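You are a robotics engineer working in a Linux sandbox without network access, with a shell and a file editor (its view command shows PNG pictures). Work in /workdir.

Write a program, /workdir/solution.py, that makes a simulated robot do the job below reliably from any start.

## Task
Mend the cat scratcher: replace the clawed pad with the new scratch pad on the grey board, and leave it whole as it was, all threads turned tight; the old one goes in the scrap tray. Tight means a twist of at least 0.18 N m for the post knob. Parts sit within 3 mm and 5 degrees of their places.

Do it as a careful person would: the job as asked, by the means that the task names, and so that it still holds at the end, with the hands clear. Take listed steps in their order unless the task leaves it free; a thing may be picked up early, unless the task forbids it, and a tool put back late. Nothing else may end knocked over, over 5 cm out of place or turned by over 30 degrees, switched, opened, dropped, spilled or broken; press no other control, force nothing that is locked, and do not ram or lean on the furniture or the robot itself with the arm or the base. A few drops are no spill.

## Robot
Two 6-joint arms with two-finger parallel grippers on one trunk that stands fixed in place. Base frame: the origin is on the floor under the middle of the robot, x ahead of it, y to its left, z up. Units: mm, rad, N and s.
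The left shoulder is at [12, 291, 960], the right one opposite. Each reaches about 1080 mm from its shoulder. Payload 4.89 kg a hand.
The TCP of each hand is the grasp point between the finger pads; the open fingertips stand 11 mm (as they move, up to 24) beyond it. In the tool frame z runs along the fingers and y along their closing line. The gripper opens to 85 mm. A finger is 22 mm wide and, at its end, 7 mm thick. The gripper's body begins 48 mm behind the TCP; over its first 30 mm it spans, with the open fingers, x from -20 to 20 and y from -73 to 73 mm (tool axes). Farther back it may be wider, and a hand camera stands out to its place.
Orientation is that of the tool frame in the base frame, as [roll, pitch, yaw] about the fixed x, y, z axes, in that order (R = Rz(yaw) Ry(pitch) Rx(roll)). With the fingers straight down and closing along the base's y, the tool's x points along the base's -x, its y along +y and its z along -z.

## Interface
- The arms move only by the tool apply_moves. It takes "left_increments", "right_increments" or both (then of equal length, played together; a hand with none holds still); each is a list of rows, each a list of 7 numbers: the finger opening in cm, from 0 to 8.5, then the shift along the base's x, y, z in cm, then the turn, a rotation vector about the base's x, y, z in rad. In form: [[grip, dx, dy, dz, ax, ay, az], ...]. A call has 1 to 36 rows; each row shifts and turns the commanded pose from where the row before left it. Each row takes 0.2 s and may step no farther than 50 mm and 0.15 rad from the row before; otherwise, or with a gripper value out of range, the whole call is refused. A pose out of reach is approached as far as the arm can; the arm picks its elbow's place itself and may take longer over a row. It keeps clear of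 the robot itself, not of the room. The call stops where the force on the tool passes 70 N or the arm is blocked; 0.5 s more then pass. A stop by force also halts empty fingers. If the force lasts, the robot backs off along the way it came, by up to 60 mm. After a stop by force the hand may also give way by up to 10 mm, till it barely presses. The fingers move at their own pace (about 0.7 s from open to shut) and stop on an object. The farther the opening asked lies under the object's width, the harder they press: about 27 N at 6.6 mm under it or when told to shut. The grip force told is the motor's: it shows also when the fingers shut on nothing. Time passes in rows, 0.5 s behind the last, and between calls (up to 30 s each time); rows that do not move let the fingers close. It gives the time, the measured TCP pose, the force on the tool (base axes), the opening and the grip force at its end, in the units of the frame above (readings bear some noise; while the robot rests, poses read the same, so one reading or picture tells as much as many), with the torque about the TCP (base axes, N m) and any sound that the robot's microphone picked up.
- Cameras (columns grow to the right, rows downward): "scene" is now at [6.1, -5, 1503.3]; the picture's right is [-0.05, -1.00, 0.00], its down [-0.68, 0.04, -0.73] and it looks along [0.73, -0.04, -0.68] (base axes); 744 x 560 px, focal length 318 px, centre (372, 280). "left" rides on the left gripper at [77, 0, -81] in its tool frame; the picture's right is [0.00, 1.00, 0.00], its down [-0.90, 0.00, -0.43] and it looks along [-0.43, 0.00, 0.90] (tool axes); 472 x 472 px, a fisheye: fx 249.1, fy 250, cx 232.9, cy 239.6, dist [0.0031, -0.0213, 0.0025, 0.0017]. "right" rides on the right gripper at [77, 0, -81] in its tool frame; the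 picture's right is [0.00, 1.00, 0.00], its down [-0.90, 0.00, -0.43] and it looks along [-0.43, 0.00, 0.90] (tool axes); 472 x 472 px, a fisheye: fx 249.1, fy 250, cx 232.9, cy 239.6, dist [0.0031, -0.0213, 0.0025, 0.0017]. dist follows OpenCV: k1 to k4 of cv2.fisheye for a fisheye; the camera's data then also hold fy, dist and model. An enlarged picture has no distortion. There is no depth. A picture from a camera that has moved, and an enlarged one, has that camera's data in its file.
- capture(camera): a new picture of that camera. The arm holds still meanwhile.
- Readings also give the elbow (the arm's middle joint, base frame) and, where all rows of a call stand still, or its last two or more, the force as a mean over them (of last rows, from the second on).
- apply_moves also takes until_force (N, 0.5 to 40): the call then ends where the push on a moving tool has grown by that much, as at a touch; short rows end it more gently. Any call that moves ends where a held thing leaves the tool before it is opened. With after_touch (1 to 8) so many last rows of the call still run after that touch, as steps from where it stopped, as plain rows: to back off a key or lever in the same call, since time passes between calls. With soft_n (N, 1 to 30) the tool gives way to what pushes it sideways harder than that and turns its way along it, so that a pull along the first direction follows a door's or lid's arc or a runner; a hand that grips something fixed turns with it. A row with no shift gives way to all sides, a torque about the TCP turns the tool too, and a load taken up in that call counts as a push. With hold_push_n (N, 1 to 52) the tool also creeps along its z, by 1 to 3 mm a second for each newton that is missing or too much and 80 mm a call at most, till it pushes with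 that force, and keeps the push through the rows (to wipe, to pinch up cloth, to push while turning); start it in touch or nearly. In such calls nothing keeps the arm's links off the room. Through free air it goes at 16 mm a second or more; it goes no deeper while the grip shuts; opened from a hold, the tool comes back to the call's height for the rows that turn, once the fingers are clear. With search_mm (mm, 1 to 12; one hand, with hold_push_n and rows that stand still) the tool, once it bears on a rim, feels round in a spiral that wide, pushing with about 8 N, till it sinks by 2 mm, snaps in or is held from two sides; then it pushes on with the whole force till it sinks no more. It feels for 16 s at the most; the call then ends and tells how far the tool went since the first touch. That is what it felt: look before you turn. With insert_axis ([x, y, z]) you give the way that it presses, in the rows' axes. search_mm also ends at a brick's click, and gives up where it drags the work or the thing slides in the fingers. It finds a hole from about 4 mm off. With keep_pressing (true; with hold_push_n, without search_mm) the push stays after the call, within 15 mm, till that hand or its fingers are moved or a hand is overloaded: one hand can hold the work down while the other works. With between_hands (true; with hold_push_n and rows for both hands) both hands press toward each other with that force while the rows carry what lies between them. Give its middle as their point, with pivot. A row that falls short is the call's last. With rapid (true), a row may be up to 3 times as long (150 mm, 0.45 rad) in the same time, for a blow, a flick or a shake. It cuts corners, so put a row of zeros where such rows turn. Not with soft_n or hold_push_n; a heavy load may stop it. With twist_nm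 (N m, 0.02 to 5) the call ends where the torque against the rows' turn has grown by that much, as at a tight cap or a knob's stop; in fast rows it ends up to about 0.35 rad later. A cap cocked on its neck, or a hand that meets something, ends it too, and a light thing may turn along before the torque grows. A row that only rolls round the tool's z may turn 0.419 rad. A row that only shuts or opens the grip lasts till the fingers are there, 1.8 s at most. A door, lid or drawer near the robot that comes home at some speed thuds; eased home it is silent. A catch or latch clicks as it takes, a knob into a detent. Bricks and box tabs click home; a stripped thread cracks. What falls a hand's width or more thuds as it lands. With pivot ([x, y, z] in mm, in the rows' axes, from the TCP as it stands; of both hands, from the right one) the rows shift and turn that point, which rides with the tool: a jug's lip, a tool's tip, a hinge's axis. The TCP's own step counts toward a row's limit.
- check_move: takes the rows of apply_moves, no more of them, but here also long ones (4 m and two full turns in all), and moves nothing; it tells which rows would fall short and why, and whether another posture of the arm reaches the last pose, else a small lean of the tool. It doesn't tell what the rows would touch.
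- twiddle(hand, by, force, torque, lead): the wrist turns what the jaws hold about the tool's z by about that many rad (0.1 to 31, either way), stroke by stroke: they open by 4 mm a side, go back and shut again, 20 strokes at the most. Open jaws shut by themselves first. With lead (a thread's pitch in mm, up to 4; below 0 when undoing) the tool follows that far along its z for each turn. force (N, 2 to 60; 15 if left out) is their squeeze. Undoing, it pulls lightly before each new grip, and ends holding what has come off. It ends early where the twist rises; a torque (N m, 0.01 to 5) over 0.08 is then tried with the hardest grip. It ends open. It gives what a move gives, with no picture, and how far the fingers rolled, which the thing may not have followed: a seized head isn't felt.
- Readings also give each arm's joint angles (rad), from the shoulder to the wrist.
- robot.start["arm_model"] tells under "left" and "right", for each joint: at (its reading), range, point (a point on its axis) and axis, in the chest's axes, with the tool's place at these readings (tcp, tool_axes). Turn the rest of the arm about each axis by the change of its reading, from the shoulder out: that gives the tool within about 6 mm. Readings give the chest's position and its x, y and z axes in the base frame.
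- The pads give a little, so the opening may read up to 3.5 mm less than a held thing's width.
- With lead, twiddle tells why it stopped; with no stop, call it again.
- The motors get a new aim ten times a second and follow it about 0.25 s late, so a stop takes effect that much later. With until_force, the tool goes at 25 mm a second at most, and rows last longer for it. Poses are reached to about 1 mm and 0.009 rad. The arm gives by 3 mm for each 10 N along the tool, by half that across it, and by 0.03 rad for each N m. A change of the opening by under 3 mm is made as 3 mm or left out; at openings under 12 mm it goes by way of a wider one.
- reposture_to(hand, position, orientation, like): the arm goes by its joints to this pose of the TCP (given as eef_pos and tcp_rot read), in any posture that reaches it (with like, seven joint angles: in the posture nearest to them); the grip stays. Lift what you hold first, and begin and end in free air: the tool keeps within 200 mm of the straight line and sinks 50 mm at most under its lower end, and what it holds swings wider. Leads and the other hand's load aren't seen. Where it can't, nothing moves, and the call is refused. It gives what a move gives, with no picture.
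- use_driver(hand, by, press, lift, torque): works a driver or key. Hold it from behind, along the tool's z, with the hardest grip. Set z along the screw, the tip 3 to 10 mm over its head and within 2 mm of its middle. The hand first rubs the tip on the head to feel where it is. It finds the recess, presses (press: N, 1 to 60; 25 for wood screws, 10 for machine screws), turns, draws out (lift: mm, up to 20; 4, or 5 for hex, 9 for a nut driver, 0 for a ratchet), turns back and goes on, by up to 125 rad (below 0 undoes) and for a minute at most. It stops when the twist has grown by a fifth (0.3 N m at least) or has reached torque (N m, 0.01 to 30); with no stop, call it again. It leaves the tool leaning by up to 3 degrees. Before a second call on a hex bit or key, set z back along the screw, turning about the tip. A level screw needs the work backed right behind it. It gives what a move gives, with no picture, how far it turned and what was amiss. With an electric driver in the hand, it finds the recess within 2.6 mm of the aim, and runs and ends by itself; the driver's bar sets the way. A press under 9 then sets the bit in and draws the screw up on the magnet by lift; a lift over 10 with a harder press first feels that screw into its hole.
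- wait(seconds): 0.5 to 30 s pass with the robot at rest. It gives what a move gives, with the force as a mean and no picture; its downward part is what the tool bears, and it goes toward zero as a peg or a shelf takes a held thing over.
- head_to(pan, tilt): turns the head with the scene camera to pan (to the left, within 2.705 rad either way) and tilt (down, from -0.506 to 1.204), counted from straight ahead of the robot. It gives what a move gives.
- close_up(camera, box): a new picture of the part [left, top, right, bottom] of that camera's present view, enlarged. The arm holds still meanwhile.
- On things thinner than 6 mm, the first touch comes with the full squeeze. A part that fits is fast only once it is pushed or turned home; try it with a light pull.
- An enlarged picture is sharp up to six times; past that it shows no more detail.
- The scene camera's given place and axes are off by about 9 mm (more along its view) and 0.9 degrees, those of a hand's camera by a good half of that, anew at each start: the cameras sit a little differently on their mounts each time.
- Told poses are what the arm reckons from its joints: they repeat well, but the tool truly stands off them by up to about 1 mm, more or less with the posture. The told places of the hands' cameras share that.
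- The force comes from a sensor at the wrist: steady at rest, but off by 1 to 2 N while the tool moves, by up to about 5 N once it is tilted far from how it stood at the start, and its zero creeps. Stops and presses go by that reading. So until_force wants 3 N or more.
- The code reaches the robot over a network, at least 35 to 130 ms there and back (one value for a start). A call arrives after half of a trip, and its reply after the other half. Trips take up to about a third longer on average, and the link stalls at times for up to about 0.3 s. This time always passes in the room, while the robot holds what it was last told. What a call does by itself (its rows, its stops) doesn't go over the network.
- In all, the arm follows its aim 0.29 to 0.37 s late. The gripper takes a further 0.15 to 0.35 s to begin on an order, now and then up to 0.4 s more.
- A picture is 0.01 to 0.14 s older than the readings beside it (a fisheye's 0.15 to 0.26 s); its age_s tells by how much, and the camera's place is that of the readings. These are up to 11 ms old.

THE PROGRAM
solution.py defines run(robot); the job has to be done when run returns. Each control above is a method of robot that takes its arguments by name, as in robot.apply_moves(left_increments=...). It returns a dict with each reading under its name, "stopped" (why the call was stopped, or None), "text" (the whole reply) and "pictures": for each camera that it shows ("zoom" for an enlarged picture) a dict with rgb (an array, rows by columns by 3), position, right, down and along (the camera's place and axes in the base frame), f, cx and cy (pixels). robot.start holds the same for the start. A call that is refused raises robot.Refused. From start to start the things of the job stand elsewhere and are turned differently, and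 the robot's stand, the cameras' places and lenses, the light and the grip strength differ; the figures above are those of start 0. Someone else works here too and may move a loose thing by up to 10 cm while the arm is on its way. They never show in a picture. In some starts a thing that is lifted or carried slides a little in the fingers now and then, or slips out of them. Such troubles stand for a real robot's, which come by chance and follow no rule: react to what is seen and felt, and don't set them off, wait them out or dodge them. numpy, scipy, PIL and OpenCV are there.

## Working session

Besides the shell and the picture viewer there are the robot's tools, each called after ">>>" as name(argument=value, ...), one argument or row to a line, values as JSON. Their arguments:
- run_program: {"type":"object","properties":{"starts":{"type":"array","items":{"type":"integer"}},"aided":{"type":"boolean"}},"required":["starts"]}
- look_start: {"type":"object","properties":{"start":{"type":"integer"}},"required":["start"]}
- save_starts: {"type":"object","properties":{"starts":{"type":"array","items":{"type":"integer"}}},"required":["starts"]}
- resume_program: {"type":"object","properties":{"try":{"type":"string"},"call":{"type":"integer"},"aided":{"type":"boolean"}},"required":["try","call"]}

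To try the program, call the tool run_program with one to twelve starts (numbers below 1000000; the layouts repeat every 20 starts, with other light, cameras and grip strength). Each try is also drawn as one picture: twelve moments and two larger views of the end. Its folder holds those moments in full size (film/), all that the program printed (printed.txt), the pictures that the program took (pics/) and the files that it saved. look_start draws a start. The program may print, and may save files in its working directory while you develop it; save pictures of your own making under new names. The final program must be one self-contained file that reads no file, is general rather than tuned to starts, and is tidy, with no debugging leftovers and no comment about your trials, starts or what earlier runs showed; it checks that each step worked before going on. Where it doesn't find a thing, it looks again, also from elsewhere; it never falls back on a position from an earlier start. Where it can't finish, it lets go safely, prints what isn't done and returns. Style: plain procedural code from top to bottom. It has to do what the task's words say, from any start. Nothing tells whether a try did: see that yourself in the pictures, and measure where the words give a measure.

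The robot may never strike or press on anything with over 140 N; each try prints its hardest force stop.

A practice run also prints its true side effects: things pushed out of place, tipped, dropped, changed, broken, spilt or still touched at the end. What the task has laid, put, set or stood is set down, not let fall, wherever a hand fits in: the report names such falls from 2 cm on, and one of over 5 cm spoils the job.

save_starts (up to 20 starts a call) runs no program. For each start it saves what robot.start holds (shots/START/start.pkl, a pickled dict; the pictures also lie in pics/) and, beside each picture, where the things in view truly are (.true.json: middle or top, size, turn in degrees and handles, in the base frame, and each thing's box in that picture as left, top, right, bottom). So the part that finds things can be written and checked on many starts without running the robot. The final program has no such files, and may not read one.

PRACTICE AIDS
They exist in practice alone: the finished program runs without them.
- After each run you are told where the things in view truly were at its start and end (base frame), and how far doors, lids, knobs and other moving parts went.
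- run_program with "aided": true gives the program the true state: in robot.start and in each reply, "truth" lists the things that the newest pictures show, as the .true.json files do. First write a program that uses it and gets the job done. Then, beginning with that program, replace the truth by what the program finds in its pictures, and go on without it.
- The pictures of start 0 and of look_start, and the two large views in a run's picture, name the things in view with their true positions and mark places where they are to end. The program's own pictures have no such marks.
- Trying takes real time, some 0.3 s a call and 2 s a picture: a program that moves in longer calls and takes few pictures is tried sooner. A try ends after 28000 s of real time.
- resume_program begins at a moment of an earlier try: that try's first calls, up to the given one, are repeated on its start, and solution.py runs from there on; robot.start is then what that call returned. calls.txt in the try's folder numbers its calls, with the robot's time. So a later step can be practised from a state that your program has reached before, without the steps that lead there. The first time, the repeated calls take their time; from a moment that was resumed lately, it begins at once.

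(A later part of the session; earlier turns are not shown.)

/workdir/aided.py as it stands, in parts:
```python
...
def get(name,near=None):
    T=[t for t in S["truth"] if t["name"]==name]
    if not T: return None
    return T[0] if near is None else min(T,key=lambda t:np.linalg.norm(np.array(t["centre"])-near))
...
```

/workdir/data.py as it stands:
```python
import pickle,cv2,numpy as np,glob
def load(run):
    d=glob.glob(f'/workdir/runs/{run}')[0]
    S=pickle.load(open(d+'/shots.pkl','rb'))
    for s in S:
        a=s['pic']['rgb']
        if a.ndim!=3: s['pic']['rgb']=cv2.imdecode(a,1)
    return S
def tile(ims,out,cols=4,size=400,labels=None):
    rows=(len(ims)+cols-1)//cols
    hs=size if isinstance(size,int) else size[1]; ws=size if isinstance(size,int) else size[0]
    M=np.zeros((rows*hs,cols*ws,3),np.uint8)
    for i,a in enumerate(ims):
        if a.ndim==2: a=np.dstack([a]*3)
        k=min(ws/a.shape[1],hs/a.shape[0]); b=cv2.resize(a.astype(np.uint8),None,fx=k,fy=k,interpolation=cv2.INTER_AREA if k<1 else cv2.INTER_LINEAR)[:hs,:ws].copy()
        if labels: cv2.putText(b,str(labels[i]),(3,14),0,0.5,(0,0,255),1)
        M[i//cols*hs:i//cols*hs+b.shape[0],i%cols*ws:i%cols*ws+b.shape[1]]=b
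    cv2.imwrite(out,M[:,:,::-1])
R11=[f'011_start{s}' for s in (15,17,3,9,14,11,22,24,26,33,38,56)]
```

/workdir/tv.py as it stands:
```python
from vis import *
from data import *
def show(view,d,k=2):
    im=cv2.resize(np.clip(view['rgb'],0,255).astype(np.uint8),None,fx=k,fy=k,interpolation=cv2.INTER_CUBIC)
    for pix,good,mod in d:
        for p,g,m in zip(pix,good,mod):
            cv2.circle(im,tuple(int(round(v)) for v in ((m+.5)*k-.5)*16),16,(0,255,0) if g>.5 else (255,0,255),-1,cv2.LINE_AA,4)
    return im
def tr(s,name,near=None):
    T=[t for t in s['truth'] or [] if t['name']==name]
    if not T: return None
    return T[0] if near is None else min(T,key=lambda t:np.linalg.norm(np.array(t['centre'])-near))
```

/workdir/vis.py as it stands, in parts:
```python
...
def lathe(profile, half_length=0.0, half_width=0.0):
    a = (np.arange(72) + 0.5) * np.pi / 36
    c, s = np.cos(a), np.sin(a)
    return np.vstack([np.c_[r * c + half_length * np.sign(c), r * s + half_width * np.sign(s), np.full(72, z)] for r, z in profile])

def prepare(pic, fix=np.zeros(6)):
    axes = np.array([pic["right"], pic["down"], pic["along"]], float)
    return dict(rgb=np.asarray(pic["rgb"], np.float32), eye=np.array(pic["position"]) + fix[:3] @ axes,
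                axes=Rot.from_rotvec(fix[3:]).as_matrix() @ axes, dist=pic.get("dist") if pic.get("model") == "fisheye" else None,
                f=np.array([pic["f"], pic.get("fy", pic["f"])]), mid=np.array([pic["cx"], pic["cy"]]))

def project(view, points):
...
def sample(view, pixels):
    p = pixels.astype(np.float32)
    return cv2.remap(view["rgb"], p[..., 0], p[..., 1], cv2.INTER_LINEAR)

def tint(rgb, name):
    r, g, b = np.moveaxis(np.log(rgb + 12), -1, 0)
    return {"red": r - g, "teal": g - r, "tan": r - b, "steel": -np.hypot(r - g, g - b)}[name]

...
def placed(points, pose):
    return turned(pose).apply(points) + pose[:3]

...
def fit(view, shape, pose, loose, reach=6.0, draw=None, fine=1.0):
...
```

View /workdir/v/a.png

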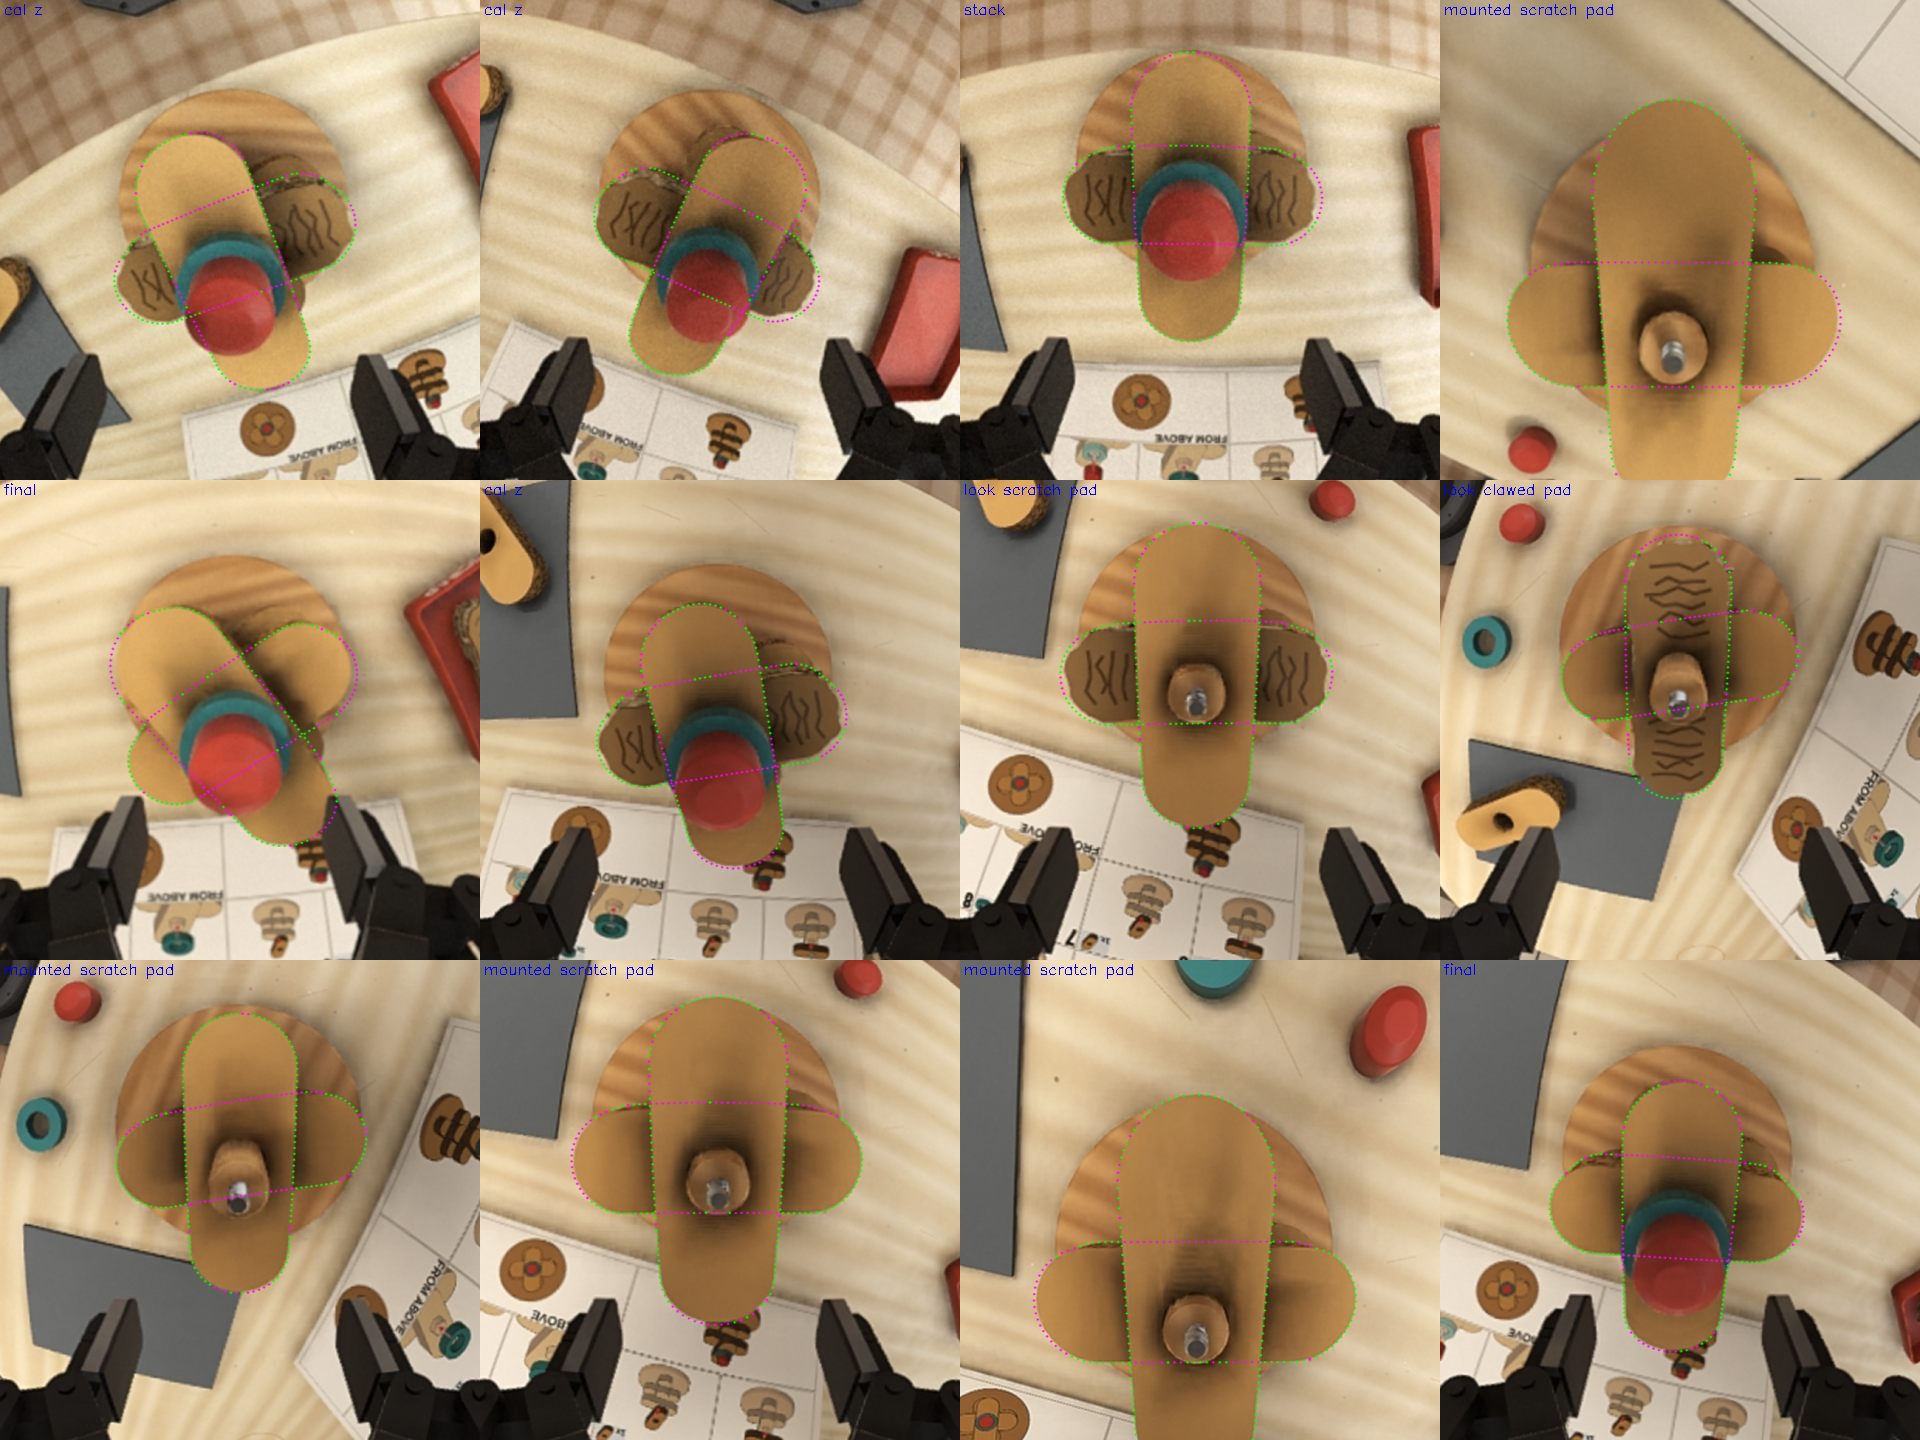

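```bash
cd /workdir; cat > t7.py <<'E'
from tv import *
import pickle,time
FIX=pickle.load(open('fix.pkl','rb'))
PAD=[(lathe([(27,0),(27,30)],48),'tan'),(lathe([(12.75,30)]),'hole')]
SH={'scratch pad':(PAD,15,1),'clawed pad':(PAD,15,5),'post knob':([(lathe([(19,0),(19,22),(10,30.7)]),'red')],15,1),'post collar':([(lathe([(26,0),(26,14)]),'teal')],7,1)}
STUD=[(lathe([(4,-1),(4,13.3),(3.4,14)]),'steel')]
def wrap(a,p=2*np.pi): return (a+p/2)%p-p/2
ims=[];L=[];rng=np.random.default_rng(1);I2=[]
for r in ['009_start1','009_start5']:
  for s in load(r):
    if s['hand']=='scene': continue
    f,post=FIX[r,s['hand']];v=prepare(s['pic'],f);d=[];tcp=np.array(s['read'][s['hand']+'_eef_pos'])
    if s['tag']=='stud' or (s['tag'].startswith(('mounted','look')) and np.linalg.norm(tcp-post)<110 and s['pic']['f']>300):
        c=np.array([*tr(s,'scratcher base')['centre'][:2],post[2]])
        p,q=fit(v,STUD,[*(c+rng.normal(0,1,3)*[1,1,0]),0,0,0],[5,5,.1,0,0,0],3,d)
        print('      ',r[4:],s['tag'],s['hand'][0],(p[:3]-c).round(1),'cal',(post-c).round(1)[:2],round(q,2))
        if s['tag']=='stud': I2.append(show(v,d))
        continue
    for n,(sh,hz,fine) in SH.items():
        if s['tag'].endswith(n) and s['tag'].startswith(('held','side','parked','at')):
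            t=tr(s,n,tcp);c=np.array(t['centre'])-[0,0,hz];y=np.radians(t['yaw'])
            held=s['tag'][0] in 'hs'
            p,q=fit(v,sh,[*(c+rng.normal(0,2,3)),y,0,0],[8,8,3,.1*('pad' in n),.08*held,.08*held],6,d,fine)
            cc=placed([[0,0,hz]],p)[0]
            print(r[4:],s['tag'],s['hand'][0],int(s['pic']['f']),(cc-t['centre']).round(1),np.degrees([wrap(p[3]-y,np.pi),p[4],p[5]]).round(1),t['tilt'],round(q,2))
            if s['tag'].startswith('held over'): ims.append(show(v,d));L.append(s['tag'])
tile(ims[-6:]+I2[:6],'v/a.png',4,480)
E
time python3 t7.py
```

```text
start1 held post knob l 249 [-0.1  0.  -1.6] [0.  0.3 0.7] 0 0.86
start1 held low post knob l 249 [-2.6  0.9 -1. ] [ 0.   0.4 -4.3] 1 0.87
start1 parked post knob l 249 [-1.3  0.1 -3. ] [0. 0. 0.] 0 0.98
       start1 look post collar l [-1.8  0.2 -0. ] cal [-1.1 -0.2] 0.97
start1 at post collar l 249 [-0.8 -0.2 -3.6] [0. 0. 0.] 0 0.97
start1 held post collar l 249 [-0.6  0.3 -4.2] [ 0.  -0.6 -0.9] 0 0.97
start1 held low post collar l 249 [-0.5  0.2 -3.6] [ 0.  -0.7 -1.1] 0 0.94
start1 parked post collar l 249 [-0.8 -0.4 -3.6] [0. 0. 0.] 0 0.98
       start1 look scratch pad l [-0.7  0.4 -0.1] cal [-1.1 -0.2] 0.68
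start1 at scratch pad l 249 [-1.3 -0.2 -2.7] [0.2 0.  0. ] 0 0.69
start1 held scratch pad l 249 [-0.9  0.6 -4.1] [-0.6  0.2  1.1] 0 0.67
start1 held low scratch pad l 249 [-1.5  0.1 -3.6] [ 0.2 -0.5 -0.2] 0 0.75
start1 parked scratch pad l 249 [-1.8  0.2 -3.2] [-0.2  0.   0. ] 0 0.95
       start1 look clawed pad l [-0.8 -0.5 -0.1] cal [-1.1 -0.2] 0.91
start1 at clawed pad l 249 [-2.   0.8 -5.7] [0.6 0.  0. ] 0 0.72
start1 held clawed pad l 249 [-1.3  1.7 -6.7] [ 0.7 -0.3  1.3] 0 0.85
start1 held low clawed pad l 249 [-0.7  0.8 -5.8] [ 0.6  0.1 -0.7] 0 0.96
start1 parked clawed pad l 249 [-1.   0.4 -8.8] [-0.1  0.   0. ] 0 0.97
start1 at scratch pad r 249 [-0.5  1.  -1. ] [0.1 0.  0. ] 0 0.74
start1 held scratch pad r 249 [-0.5  0.9 -2.1] [-0.5 -0.6 -0. ] 0 0.8
start1 held low scratch pad r 249 [-1.   0.8 -2. ] [-0.3 -0.1  0.2] 0 0.79
start1 parked scratch pad r 249 [-1.   1.  -1.6] [-0.  0.  0.] 0 0.92
start1 at scratch pad l 249 [-1.2  1.1 -3.2] [-0.2  0.   0. ] 0 0.81
start1 held scratch pad l 249 [-0.9  1.2 -4.1] [ 0.1 -0.7  0.4] 0 0.75
start1 side scratch pad l 249 [-0.4  0.5 -3.5] [ 0.1  0.8 -0.6] 0 0.71
       start1 stud l [-1.8 -0.5 -0. ] cal [-1.1 -0.2] 0.95
start1 held over scratch pad l 249 [-0.4  0.4 -4.4] [ 0.5  0.8 -0.6] 0 0.74
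       start1 mounted scratch pad l [-0.7 -0.4 -0.1] cal [-1.1 -0.2] 0.93
start1 at scratch pad l 249 [-1.9  0.7 -2.9] [-0.2  0.   0. ] 0 0.74
start1 held scratch pad l 249 [-0.8  0.3 -3.6] [-0.6 -0.3 -0.8] 0 0.74
start1 side scratch pad l 249 [-0.4  1.  -3.3] [-0.4 -0.8  0.8] 1 0.73
       start1 stud l [-1.2  1.6 -0. ] cal [-1.1 -0.2] 0.91
start1 held over scratch pad l 249 [-0.3  0.3 -4.1] [-0.5  0.   0.6] 0 0.7
start1 at post collar l 249 [-0.5  0.2 -3.2] [0. 0. 0.] 0 0.98
start1 held post collar l 249 [-1.2 -0.  -3.3] [ 0.  -0.4  0.1] 0 0.92
start1 side post collar l 249 [-0.   0.2 -4.4] [ 0.  -0.5 -1.1] 0 0.95
       start1 stud l [-1.4  1.  -0. ] cal [-1.1 -0.2] 1.0
start1 held over post collar l 249 [-0.5  0.5 -3.7] [ 0.  -0.5 -0.3] 0 0.97
start1 held over post collar l 629 [-0.4  0.8 -3.1] [ 0.  -0.4 -0. ] 0 0.98
       start1 mounted post collar l [-1.7  0.3 -0. ] cal [-1.1 -0.2] 0.9
start1 at post knob l 249 [-2.1  0.7 -1.1] [0. 0. 0.] 0 0.97
start1 held post knob l 249 [-1.5  1.  -2.5] [ 0.  -0.6  1.1] 0 0.82
start1 side post knob l 249 [-1.5  0.3 -2.3] [ 0.  -1.7 -0.8] 0 0.88
       start1 stud l [-1.4  0.7  0. ] cal [-1.1 -0.2] 1.0
start1 held over post knob l 249 [-1.2  1.2 -1.3] [ 0.  -1.3 -0.8] 0 0.82
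start1 held over post knob l 589 [-1.9  1.6 -1.3] [ 0.  -2.7 -3.8] 0 0.71
start5 held post knob r 249 [2.2 0.3 1.7] [ 0.  -1.2  2.6] 3 0.85
start5 held low post knob r 249 [-1.4 -0.8  1.8] [ 0.   1.3 -1.7] 2 0.87
start5 parked post knob r 249 [-0.  -0.2  0.6] [0. 0. 0.] 0 0.88
       start5 look post collar r [-1.1 -0.8 -0. ] cal [-0.4 -0.2] 1.0
start5 at post collar r 249 [-0.5 -0.4 -0.2] [0. 0. 0.] 0 0.97
start5 held post collar r 249 [-0.5 -0.7 -0.2] [ 0.   0.8 -0.9] 0 0.92
start5 held low post collar r 249 [ 0.6 -0.5 -0.1] [ 0.   0.3 -1.3] 0 0.96
start5 parked post collar r 249 [-0.4 -0.1  0.3] [0. 0. 0.] 0 1.0
       start5 look scratch pad r [-1.3 -0.5 -0. ] cal [-0.4 -0.2] 0.67
start5 at scratch pad r 249 [-0.1 -0.7  0.5] [-0.8  0.   0. ] 0 0.67
start5 held scratch pad r 249 [-0.3 -0.4 -0.8] [-0.6  0.3 -0.3] 0 0.72
start5 held low scratch pad r 249 [-1.1  0.1 -0.1] [-0.8  0.3 -0.5] 0 0.76
start5 parked scratch pad r 249 [-0.9 -0.2  0.3] [-0.8  0.   0. ] 0 0.89
       start5 look clawed pad r [-1.   0.7 -0.1] cal [-0.4 -0.2] 0.49
start5 at clawed pad r 249 [-0.1 -1.6 -2.6] [-0.2  0.   0. ] 0 0.76
start5 held clawed pad r 249 [-0.9 -1.6 -3.2] [-0.1 -1.1  0.8] 0 0.91
start5 held low clawed pad r 249 [-0.3 -1.3 -3.1] [ 0.1 -1.7  0.1] 1 0.93
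start5 parked clawed pad r 249 [-0.1 -0.4 -7.1] [0.2 0.  0. ] 0 0.93
start5 at clawed pad l 249 [-1.  -0.9 -5.3] [0.4 0.  0. ] 0 0.97
start5 held clawed pad l 249 [-1.4 -1.4 -5.1] [ 0.4 -1.3  1. ] 0 0.98
start5 held low clawed pad l 249 [-0.4 -1.  -4.4] [ 0.  -3.3 -1.7] 2 0.98
start5 parked clawed pad l 249 [-1.3 -0.6 -7.7] [-0.3  0.   0. ] 0 1.0
start5 at scratch pad r 249 [ 0.  -0.9  0.5] [-0.4  0.   0. ] 0 0.7
start5 held scratch pad r 249 [ 0.1 -0.4 -0.3] [-0.1  0.9 -0.4] 0 0.8
start5 side scratch pad r 249 [-0.6 -0.1 -0.1] [-0.6 -4.7 -1.9] 4 0.77
       start5 stud r [-1.1 -0.8 -0. ] cal [-0.4 -0.2] 0.81
start5 held over scratch pad r 249 [-0.5  0.4 -0.5] [-0.6 -4.8 -2.4] 5 0.72
       start5 mounted scratch pad r [-0.9  0.7 -0.1] cal [-0.4 -0.2] 0.5
start5 at scratch pad r 249 [-1.3 -0.4  0.9] [-0.9  0.   0. ] 0 0.67
start5 held scratch pad r 249 [-0.1 -0.5 -0.3] [-0.4  0.5 -0.8] 0 0.75
start5 side scratch pad r 249 [-0.1 -0.9 -0.9] [-0.8  1.3 -1.9] 1 0.69
       start5 stud r [-2.2  0.9 -0. ] cal [-0.4 -0.2] 0.92
start5 held over scratch pad r 249 [-0.1 -0.9 -0.7] [-0.3  1.6 -2.1] 2 0.68
start5 at post collar r 249 [-0.7 -0.6  0.6] [0. 0. 0.] 0 0.95
start5 held post collar r 249 [ 0.5 -0.4 -0.1] [ 0.   0.3 -0.8] 0 0.92
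start5 side post collar r 249 [ 0.3 -0.2  0.2] [ 0.   0.7 -1. ] 0 0.9
       start5 stud r [-2.2 -0.1 -0. ] cal [-0.4 -0.2] 0.97
start5 held over post collar r 249 [ 0.1 -0.7  0.3] [ 0.   0.7 -1.5] 0 0.81
start5 held over post collar r 633 [ 0.1 -0.5  0.9] [ 0.   0.6 -1. ] 0 0.83
       start5 mounted post collar r [-1.2 -0.9  0. ] cal [-0.4 -0.2] 1.0
start5 at post knob r 249 [-0.8 -1.   1. ] [0. 0. 0.] 0 0.89
start5 held post knob r 249 [-0.5 -0.9  2.1] [ 0.   0.7 -2.4] 0 0.88
start5 side post knob r 249 [-1.5 -0.3  2. ] [ 0.   0.8 -2.3] 0 0.86
       start5 stud r [-1.9  0.5 -0. ] cal [-0.4 -0.2] 0.98
start5 held over post knob r 249 [-0.9 -1.   1.9] [ 0.  -0.1 -2.3] 0 0.82
start5 held over post knob r 594 [-1.4 -1.5  2.8] [ 0.   4.  -4.2] 0 0.71
real	0m5.024s
user	0m5.076s
sys	0m0.091s
```

View /workdir/v/a.png

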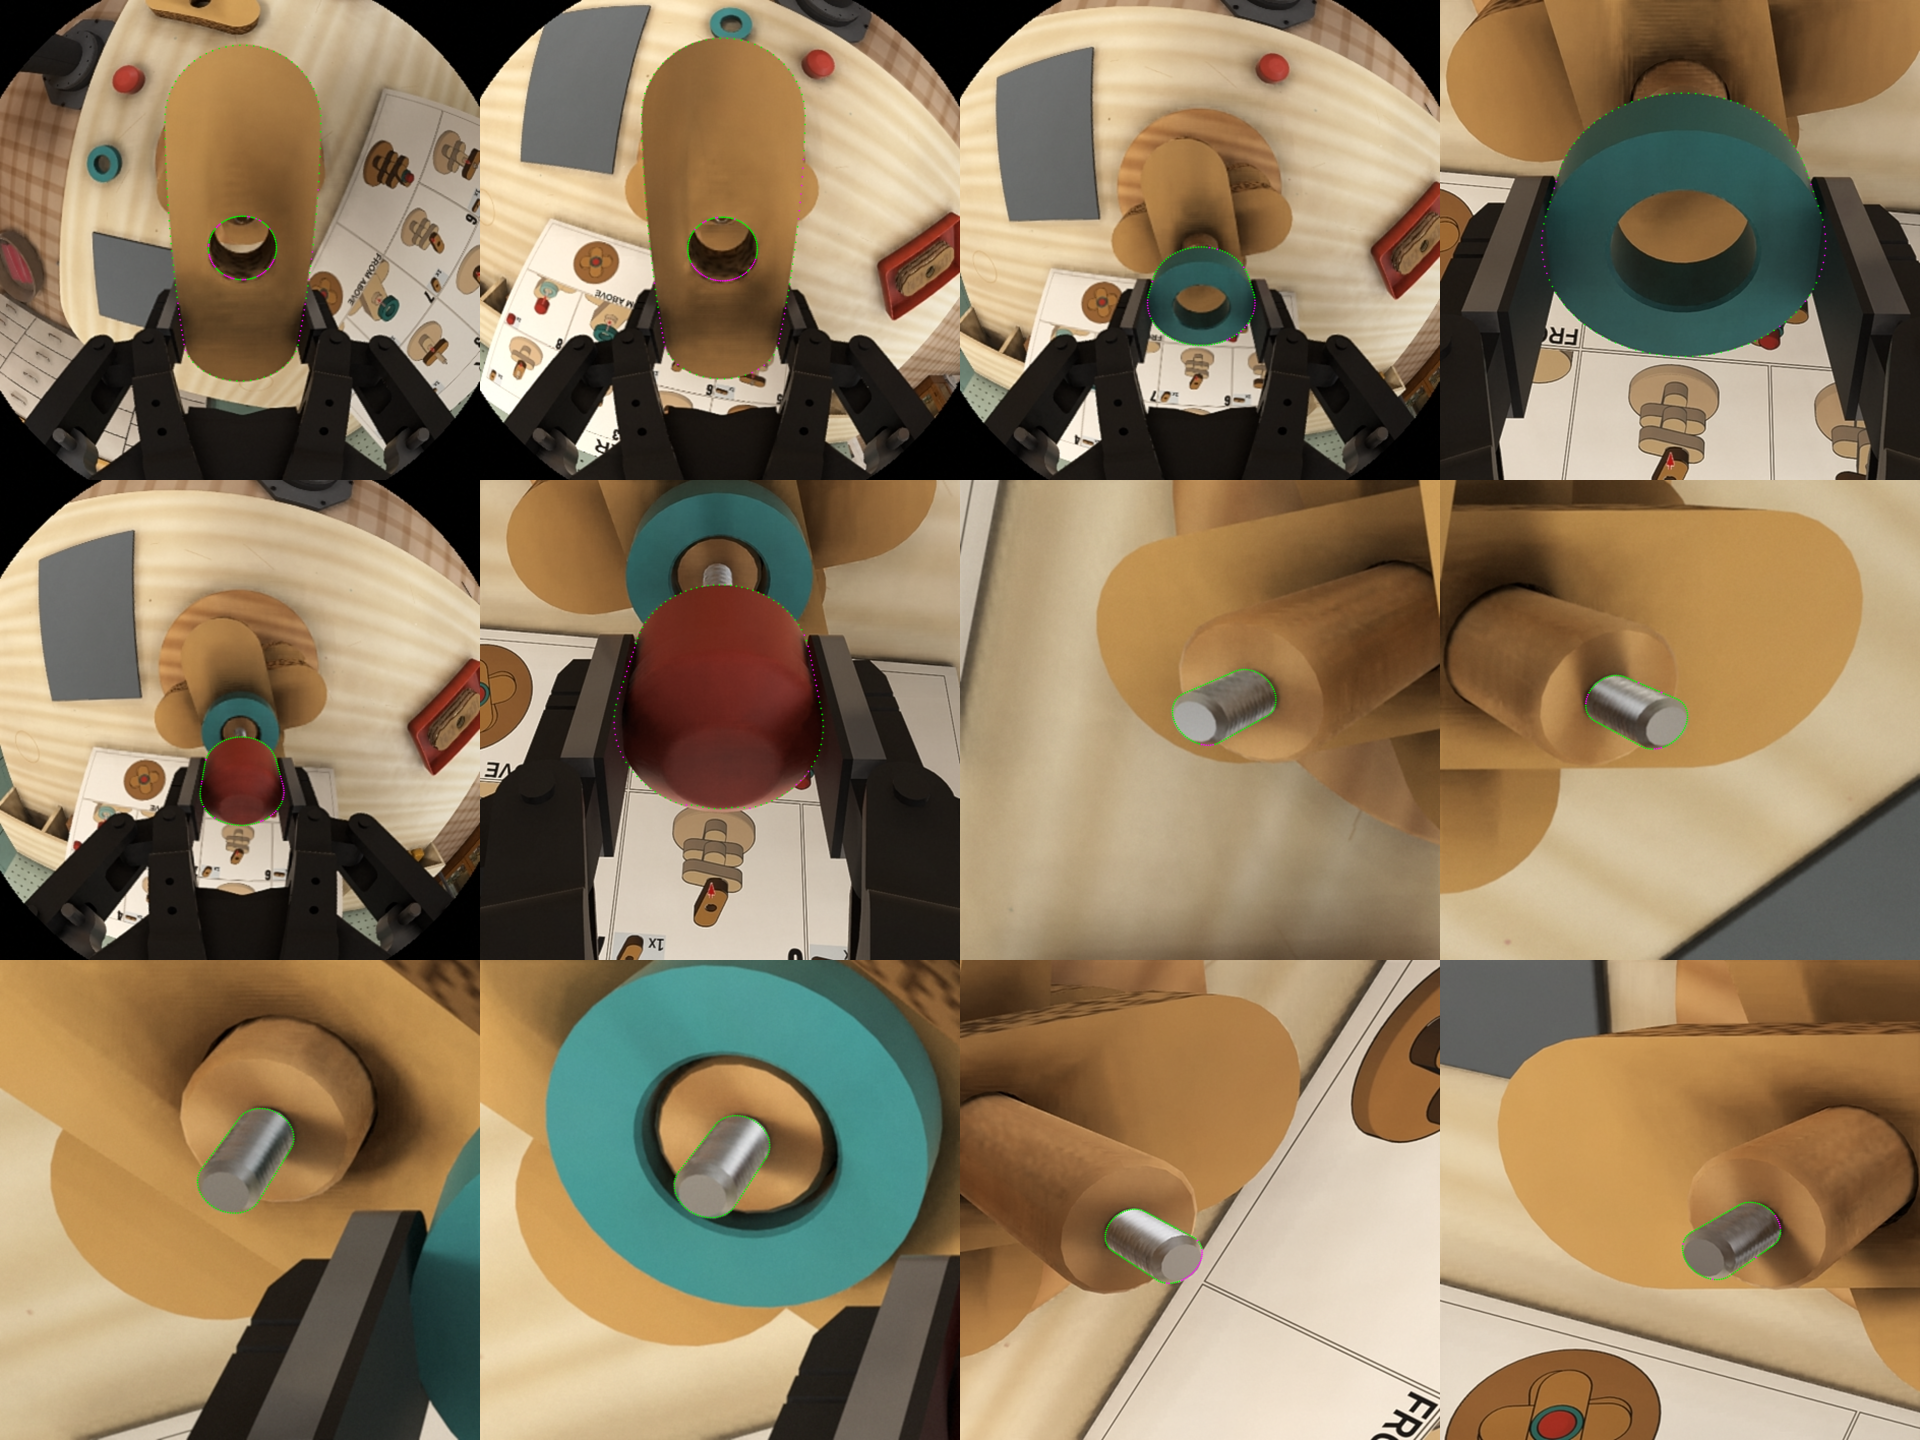

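```bash
cd /workdir; python3 - <<'E'
import pickle,numpy as np
for s in range(20):
    d=pickle.load(open(f'shots/{s}/start.pkl','rb'))
    p=d['pictures']
    print(s,d['chest position'],d['left_eef_pos'],d['left_tcp_rot'],d['right_eef_pos'],d['right_tcp_rot'],p['scene']['f'],p['scene'].get('dist'),p['left']['f'],p['scene']['position'])
print([k for k in d]);print(d['arm_model']['left'])
E
```

```text
0 [0.1, -0.0, 960.2] [455.3, 131.1, 1185.8] [-3.142, -0.002, -3.14] [567.2, -229.7, 1126.6] [3.141, 0.0, -3.142] 317.5 None 249.1 [   6.1   -5.  1503.3]
1 [-0.1, -0.1, 960.1] [499.8, 253.6, 1128.8] [-3.141, -0.002, 3.141] [521.7, -204.7, 1179.2] [-3.141, 0.0, 3.141] 349.9 None 249.1 [  15.     3.5 1523.6]
2 [-0.0, -0.0, 960.1] [581.8, 327.7, 1150.6] [-3.142, 0.0, -3.14] [455.4, -133.0, 1185.2] [3.141, 0.002, -3.14] 356.4 None 249.1 [   6.9    3.6 1504.4]
3 [-0.1, 0.0, 960.0] [461.7, 108.3, 1161.2] [-3.142, 0.002, 3.141] [593.3, -381.4, 1157.6] [-3.14, 0.0, 3.142] 281.1 None 249.1 [   7.8   -9.9 1507. ]
4 [0.1, -0.1, 959.9] [650.7, 265.8, 1092.3] [-3.142, 0.0, 3.14] [517.1, -216.8, 1178.6] [-3.141, 0.0, -3.142] 328.5 None 249.1 [   7.4   -2.3 1505.5]
5 [-0.1, 0.0, 959.9] [536.1, 163.7, 1161.9] [3.141, 0.0, -3.142] [614.4, -284.6, 1093.5] [-3.142, 0.002, 3.142] 334.5 None 249.1 [   8.8   -4.3 1508.3]
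6 [-0.0, -0.0, 960.0] [528.2, 188.3, 1197.5] [-3.142, 0.0, -3.142] [537.0, -324.7, 1132.6] [-3.142, 0.0, -3.142] 341.3 None 249.1 [ 7.1000e+00 -4.0000e-01  1.5048e+03]
7 [0.1, 0.1, 960.0] [536.2, 164.2, 1155.0] [3.141, 0.0, -3.142] [579.0, -245.7, 1173.6] [-3.142, 0.0, -3.141] 341.7 None 249.1 [  13.9    4.8 1520.3]
8 [-0.1, -0.1, 960.1] [518.0, 215.0, 1166.5] [3.142, 0.0, -3.14] [505.8, -241.6, 1140.3] [3.141, 0.0, -3.141] 301.6 None 249.1 [   6.7    2.3 1504.1]
9 [-0.1, -0.1, 960.0] [568.9, 205.9, 1114.5] [-3.14, 0.0, 3.142] [569.1, -236.0, 1165.7] [-3.142, 0.0, -3.141] 373.3 None 249.1 [   7.7   -7.9 1506.6]
10 [-0.0, 0.0, 959.9] [533.4, 172.1, 1123.4] [-3.141, 0.0, 3.141] [502.9, -249.2, 1142.7] [3.14, 0.002, 3.14] 300.9 None 249.1 [  14.     4.9 1521. ]
11 [-0.1, 0.0, 960.1] [554.3, 337.8, 1162.4] [-3.142, 0.0, -3.142] [516.7, -217.5, 1108.8] [3.14, 0.0, -3.142] 386.9 None 249.1 [ 6.9000e+00 -8.0000e-01  1.5043e+03]
12 [-0.1, -0.2, 959.9] [569.4, 250.3, 1130.6] [-3.141, 0.0, 3.141] [589.5, -212.3, 1103.1] [-3.141, 0.0, 3.142] 351.0 None 249.1 [  12.3   -8.7 1516.9]
13 [-0.1, -0.0, 960.0] [637.3, 302.4, 1120.6] [-3.142, 0.0, -3.141] [530.6, -180.7, 1099.5] [3.14, 0.002, 3.141] 345.4 None 249.1 [   4.7    5.1 1500.8]
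14 [0.1, 0.2, 959.8] [530.3, 182.4, 1186.3] [3.142, 0.0, -3.141] [496.7, -260.8, 1160.1] [3.142, 0.002, 3.142] 305.9 None 249.1 [  12.5   -1.7 1516.4]
15 [-0.1, -0.2, 960.2] [525.4, 195.8, 1134.9] [-3.141, 0.0, 3.142] [560.1, -257.9, 1109.8] [-3.141, 0.0, 3.141] 303.5 None 249.1 [  13.5    6.6 1519.5]
16 [-0.1, 0.1, 960.1] [504.1, 245.5, 1096.0] [-3.142, 0.001, 3.142] [564.5, -234.4, 1178.8] [3.142, 0.0, -3.141] 290.0 None 249.1 [   6.6    9.7 1504.7]
17 [-0.0, -0.0, 960.0] [515.4, 221.0, 1092.7] [-3.142, -0.002, 3.141] [535.2, -167.0, 1109.5] [3.142, 0.001, -3.14] 361.3 None 249.1 [   7.7   -4.2 1506. ]
18 [0.0, -0.1, 960.1] [517.9, 215.4, 1122.6] [3.141, 0.0, -3.141] [519.1, -210.3, 1095.3] [3.142, -0.002, -3.142] 281.3 None 249.1 [  14.7    9.8 1524.1]
19 [0.2, 0.2, 960.1] [605.6, 276.3, 1127.2] [-3.14, 0.0, 3.142] [530.5, -180.1, 1146.5] [-3.141, 0.0, 3.141] 342.6 None 249.1 [  13.3   -2.8 1518.6]
['stopped', 'text', 'time', 'left_eef_pos', 'left_tcp_rot', 'left_ft_force', 'left_moment', 'left_grip_width', 'left_gripper_force', 'left_joint angles', 'left_elbow', 'right_eef_pos', 'right_tcp_rot', 'right_ft_force', 'right_moment', 'right_grip_width', 'right_gripper_force', 'right_joint angles', 'right_elbow', 'chest position', 'chest axes', 'head pan, tilt', 'pictures', 'arm_model']
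{'at': [0.0171, 0.13247, 0.00017, 1.46887, 1.60134, 1.5694, 0.01693], 'range': [[-2.96706, 2.96706], [-1.65806, 1.95477], [0.0, 0.0], [0.03491, 2.86234], [-1.15192, 4.76475], [-2.96706, 2.96706], [-3.05433, 3.05433]], 'point': [[60.0, 420.0, 0.0], [57.6, 282.0, 0.0], [57.6, 282.0, 0.0], [116.0, 412.0, 421.3], [507.7, 405.3, 409.4], [505.6, 278.3, 409.4], [605.6, 276.5, 309.4]], 'axis': [[0.0, 0.0, -1.0], [0.0171, 0.9999, 0.0], [0.0, 0.0, 0.0], [0.0171, 0.9999, 0.0], [-0.0171, -0.9999, 0.0], [0.9999, -0.0171, 0.0002], [-0.0002, 0.0014, 1.0]], 'slides': [False, False, False, False, False, False, False], 'tcp': [605.6, 276.3, 167.3], 'tool_axes': [[-1.0, 0.0001, -0.0002], [0.0001, 1.0, -0.0014], [0.0002, -0.0014, -1.0]]}
```

```bash
cd /workdir; cat >> vis.py <<'E'

def ray(view, pixel):
    m = (np.asarray(pixel) - view["mid"]) / view["f"]
    r = np.linalg.norm(m) + 1e-9
    return np.r_[m, 1 if view["dist"] is None else r / np.tan(r)] @ view["axes"] / np.hypot(r, 1 if view["dist"] is None else r / np.tan(r))

def plan_view(view, centre, radius, cell):
    steps = np.arange(-radius, radius + cell / 2, cell)
    grid = np.stack(np.meshgrid(centre[0] + steps, centre[1] + steps, [centre[2]], indexing="ij"), -1)[:, :, 0]
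    return grid, sample(view, project(view, grid))

KNOB=[(lathe([(19,0),(19,22),(10,30.7)]),'red')]
CAP=KNOB+[(lathe([(26,-14),(26,0)]),'teal')]
def spot_cap(view):
    soft = cv2.GaussianBlur(view["rgb"], (0, 0), 1)
    red = tint(soft, "red")
    red -= np.median(red)
    teal = cv2.dilate(np.uint8(red < -0.3), np.ones((7, 7), np.uint8))
    count, label, stats, middles = cv2.connectedComponentsWithStats(np.uint8(red > 0.45))
    found = []
    for i in sorted(range(1, count), key=lambda i: -stats[i, 4])[:12]:
        if stats[i, 4] > 30 and teal[label == i].mean() > 0.02:
            guess = view["eye"] + ray(view, middles[i]) * view["f"][0] * np.sqrt(1400 / stats[i, 4]) - [0, 0, 14]
            pose, score = fit(view, CAP, [*guess, 0, 0, 0], [40, 40, 40, 0, 0, 0], 10)
            found.append((pose,score,guess))
    return found
E
cat > t8.py <<'E'
from tv import *
for r in R11:
  o=[]
  for s in load(r):
    if s['tag'] in('scene','scene zoom','scene knob') or (s['tag']=='cal far' and s['pic']['f']<300):
        t=tr(s,'post knob')
        if t: c=np.array(t['centre'])-[0,0,15]
        o.append(s['tag'][-4:]+' '+' '.join(f"{(p[:3]-c).round().astype(int)}{q:.2f}" for p,q,g in spot_cap(prepare(s['pic']))))
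  print(r[9:],' | '.join(o))
E
python3 t8.py
```

```text
15 cene [-19  15  19]0.68 | zoom [-23  15  20]0.77 | knob [-10  14   8]0.73 [ 2451   540 -1647]0.71 [ 2724  -125 -2005]0.55 |  far [ 2 -4  1]0.83 |  far [  5  -3 -11]0.83
17 cene [  7  -5 -30]0.73 | zoom [ -4  -5 -22]0.76 | knob [-11  -6 -18]0.77 [ 2528   352 -1758]0.72 [ 2765  -333 -2101]0.56 |  far [-11   4  11]0.81 |  far [-1 -1 -6]0.80
3 cene [-35  -6 -12]0.71 [-723 1012 -422]0.15 | zoom [-40  -6 -10]0.79 | knob [-33  -8 -16]0.75 [ 2487   162 -1763]0.68 [ 3096  -578 -2224]0.64 |  far [ 5  5 -5]0.83 |  far [4 3 0]0.82
9 cene [-18  12  20]0.64 | zoom [-10  11  13]0.68 | knob [-3 10  7]0.74 [ 2484   387 -1639]0.79 |  far [ 0 -6  1]0.83 |  far [ 1 -3 12]0.81
14 cene [ 13   5 -11]0.70 | zoom [ 4  4 -6]0.79 | knob [ 1  4 -5]0.79 [ 2557   467 -1700]0.74 [ 3198  -224 -2360]0.30 |  far [-9 -3  1]0.83 |  far [ 2  1 -8]0.76
11 cene [-12   9   0]0.74 | zoom [-14  10   1]0.76 | knob [-6  9 -6]0.76 [ 2456   336 -1684]0.67 [ 2814  -349 -2054]0.57 |  far [ 6 -6 -1]0.82 |  far [ 6  2 -4]0.83
22 cene [-9  9 10]0.68 | zoom [-17   9  15]0.74 | knob [-4 10  4]0.74 [ 2486   -49 -1657]0.79 |  far [ 0 -6  3]0.84 |  far [-2  2  3]0.82
24 cene [ 8  7 -5]0.65 | zoom [-3  6  2]0.78 | knob [-3  5  0]0.76 [ 2543    41 -1657]0.77 |  far [-1 -5 10]0.83 |  far [-7  0 11]0.80
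26 cene [10  7  4]0.73 | zoom [6 7 7]0.79 | knob [4 7 7]0.78 [ 2609   264 -1654]0.74 [ 2850  -425 -2052]0.55 |  far [ 4  8 -4]0.82 |  far [-2 -2  2]0.81
33 cene [30  2 -8]0.71 | zoom [17  1  1]0.78 | knob [12  0  3]0.77 [ 2541   302 -1673]0.54 [ 2860  -388 -2031]0.55 |  far [-3 -2  2]0.79 |  far [-3  2 17]0.84
38 cene [ 19 -19  -1]0.73 | zoom [ 12 -21   3]0.77 | knob [ 13 -21   1]0.75 [ 2382   519 -1655]0.77 [ 2734  -140 -2044]0.54 |  far [5 1 6]0.80 |  far [-1  3 -4]0.80
56 cene [-3 -6 23]0.71 | zoom [-4 -6 24]0.77 | knob [ 1 -7 19]0.75 [ 2453  -124 -1581]0.77 |  far [-3  0  0]0.83 |  far [ 8  7 -8]0.81
```

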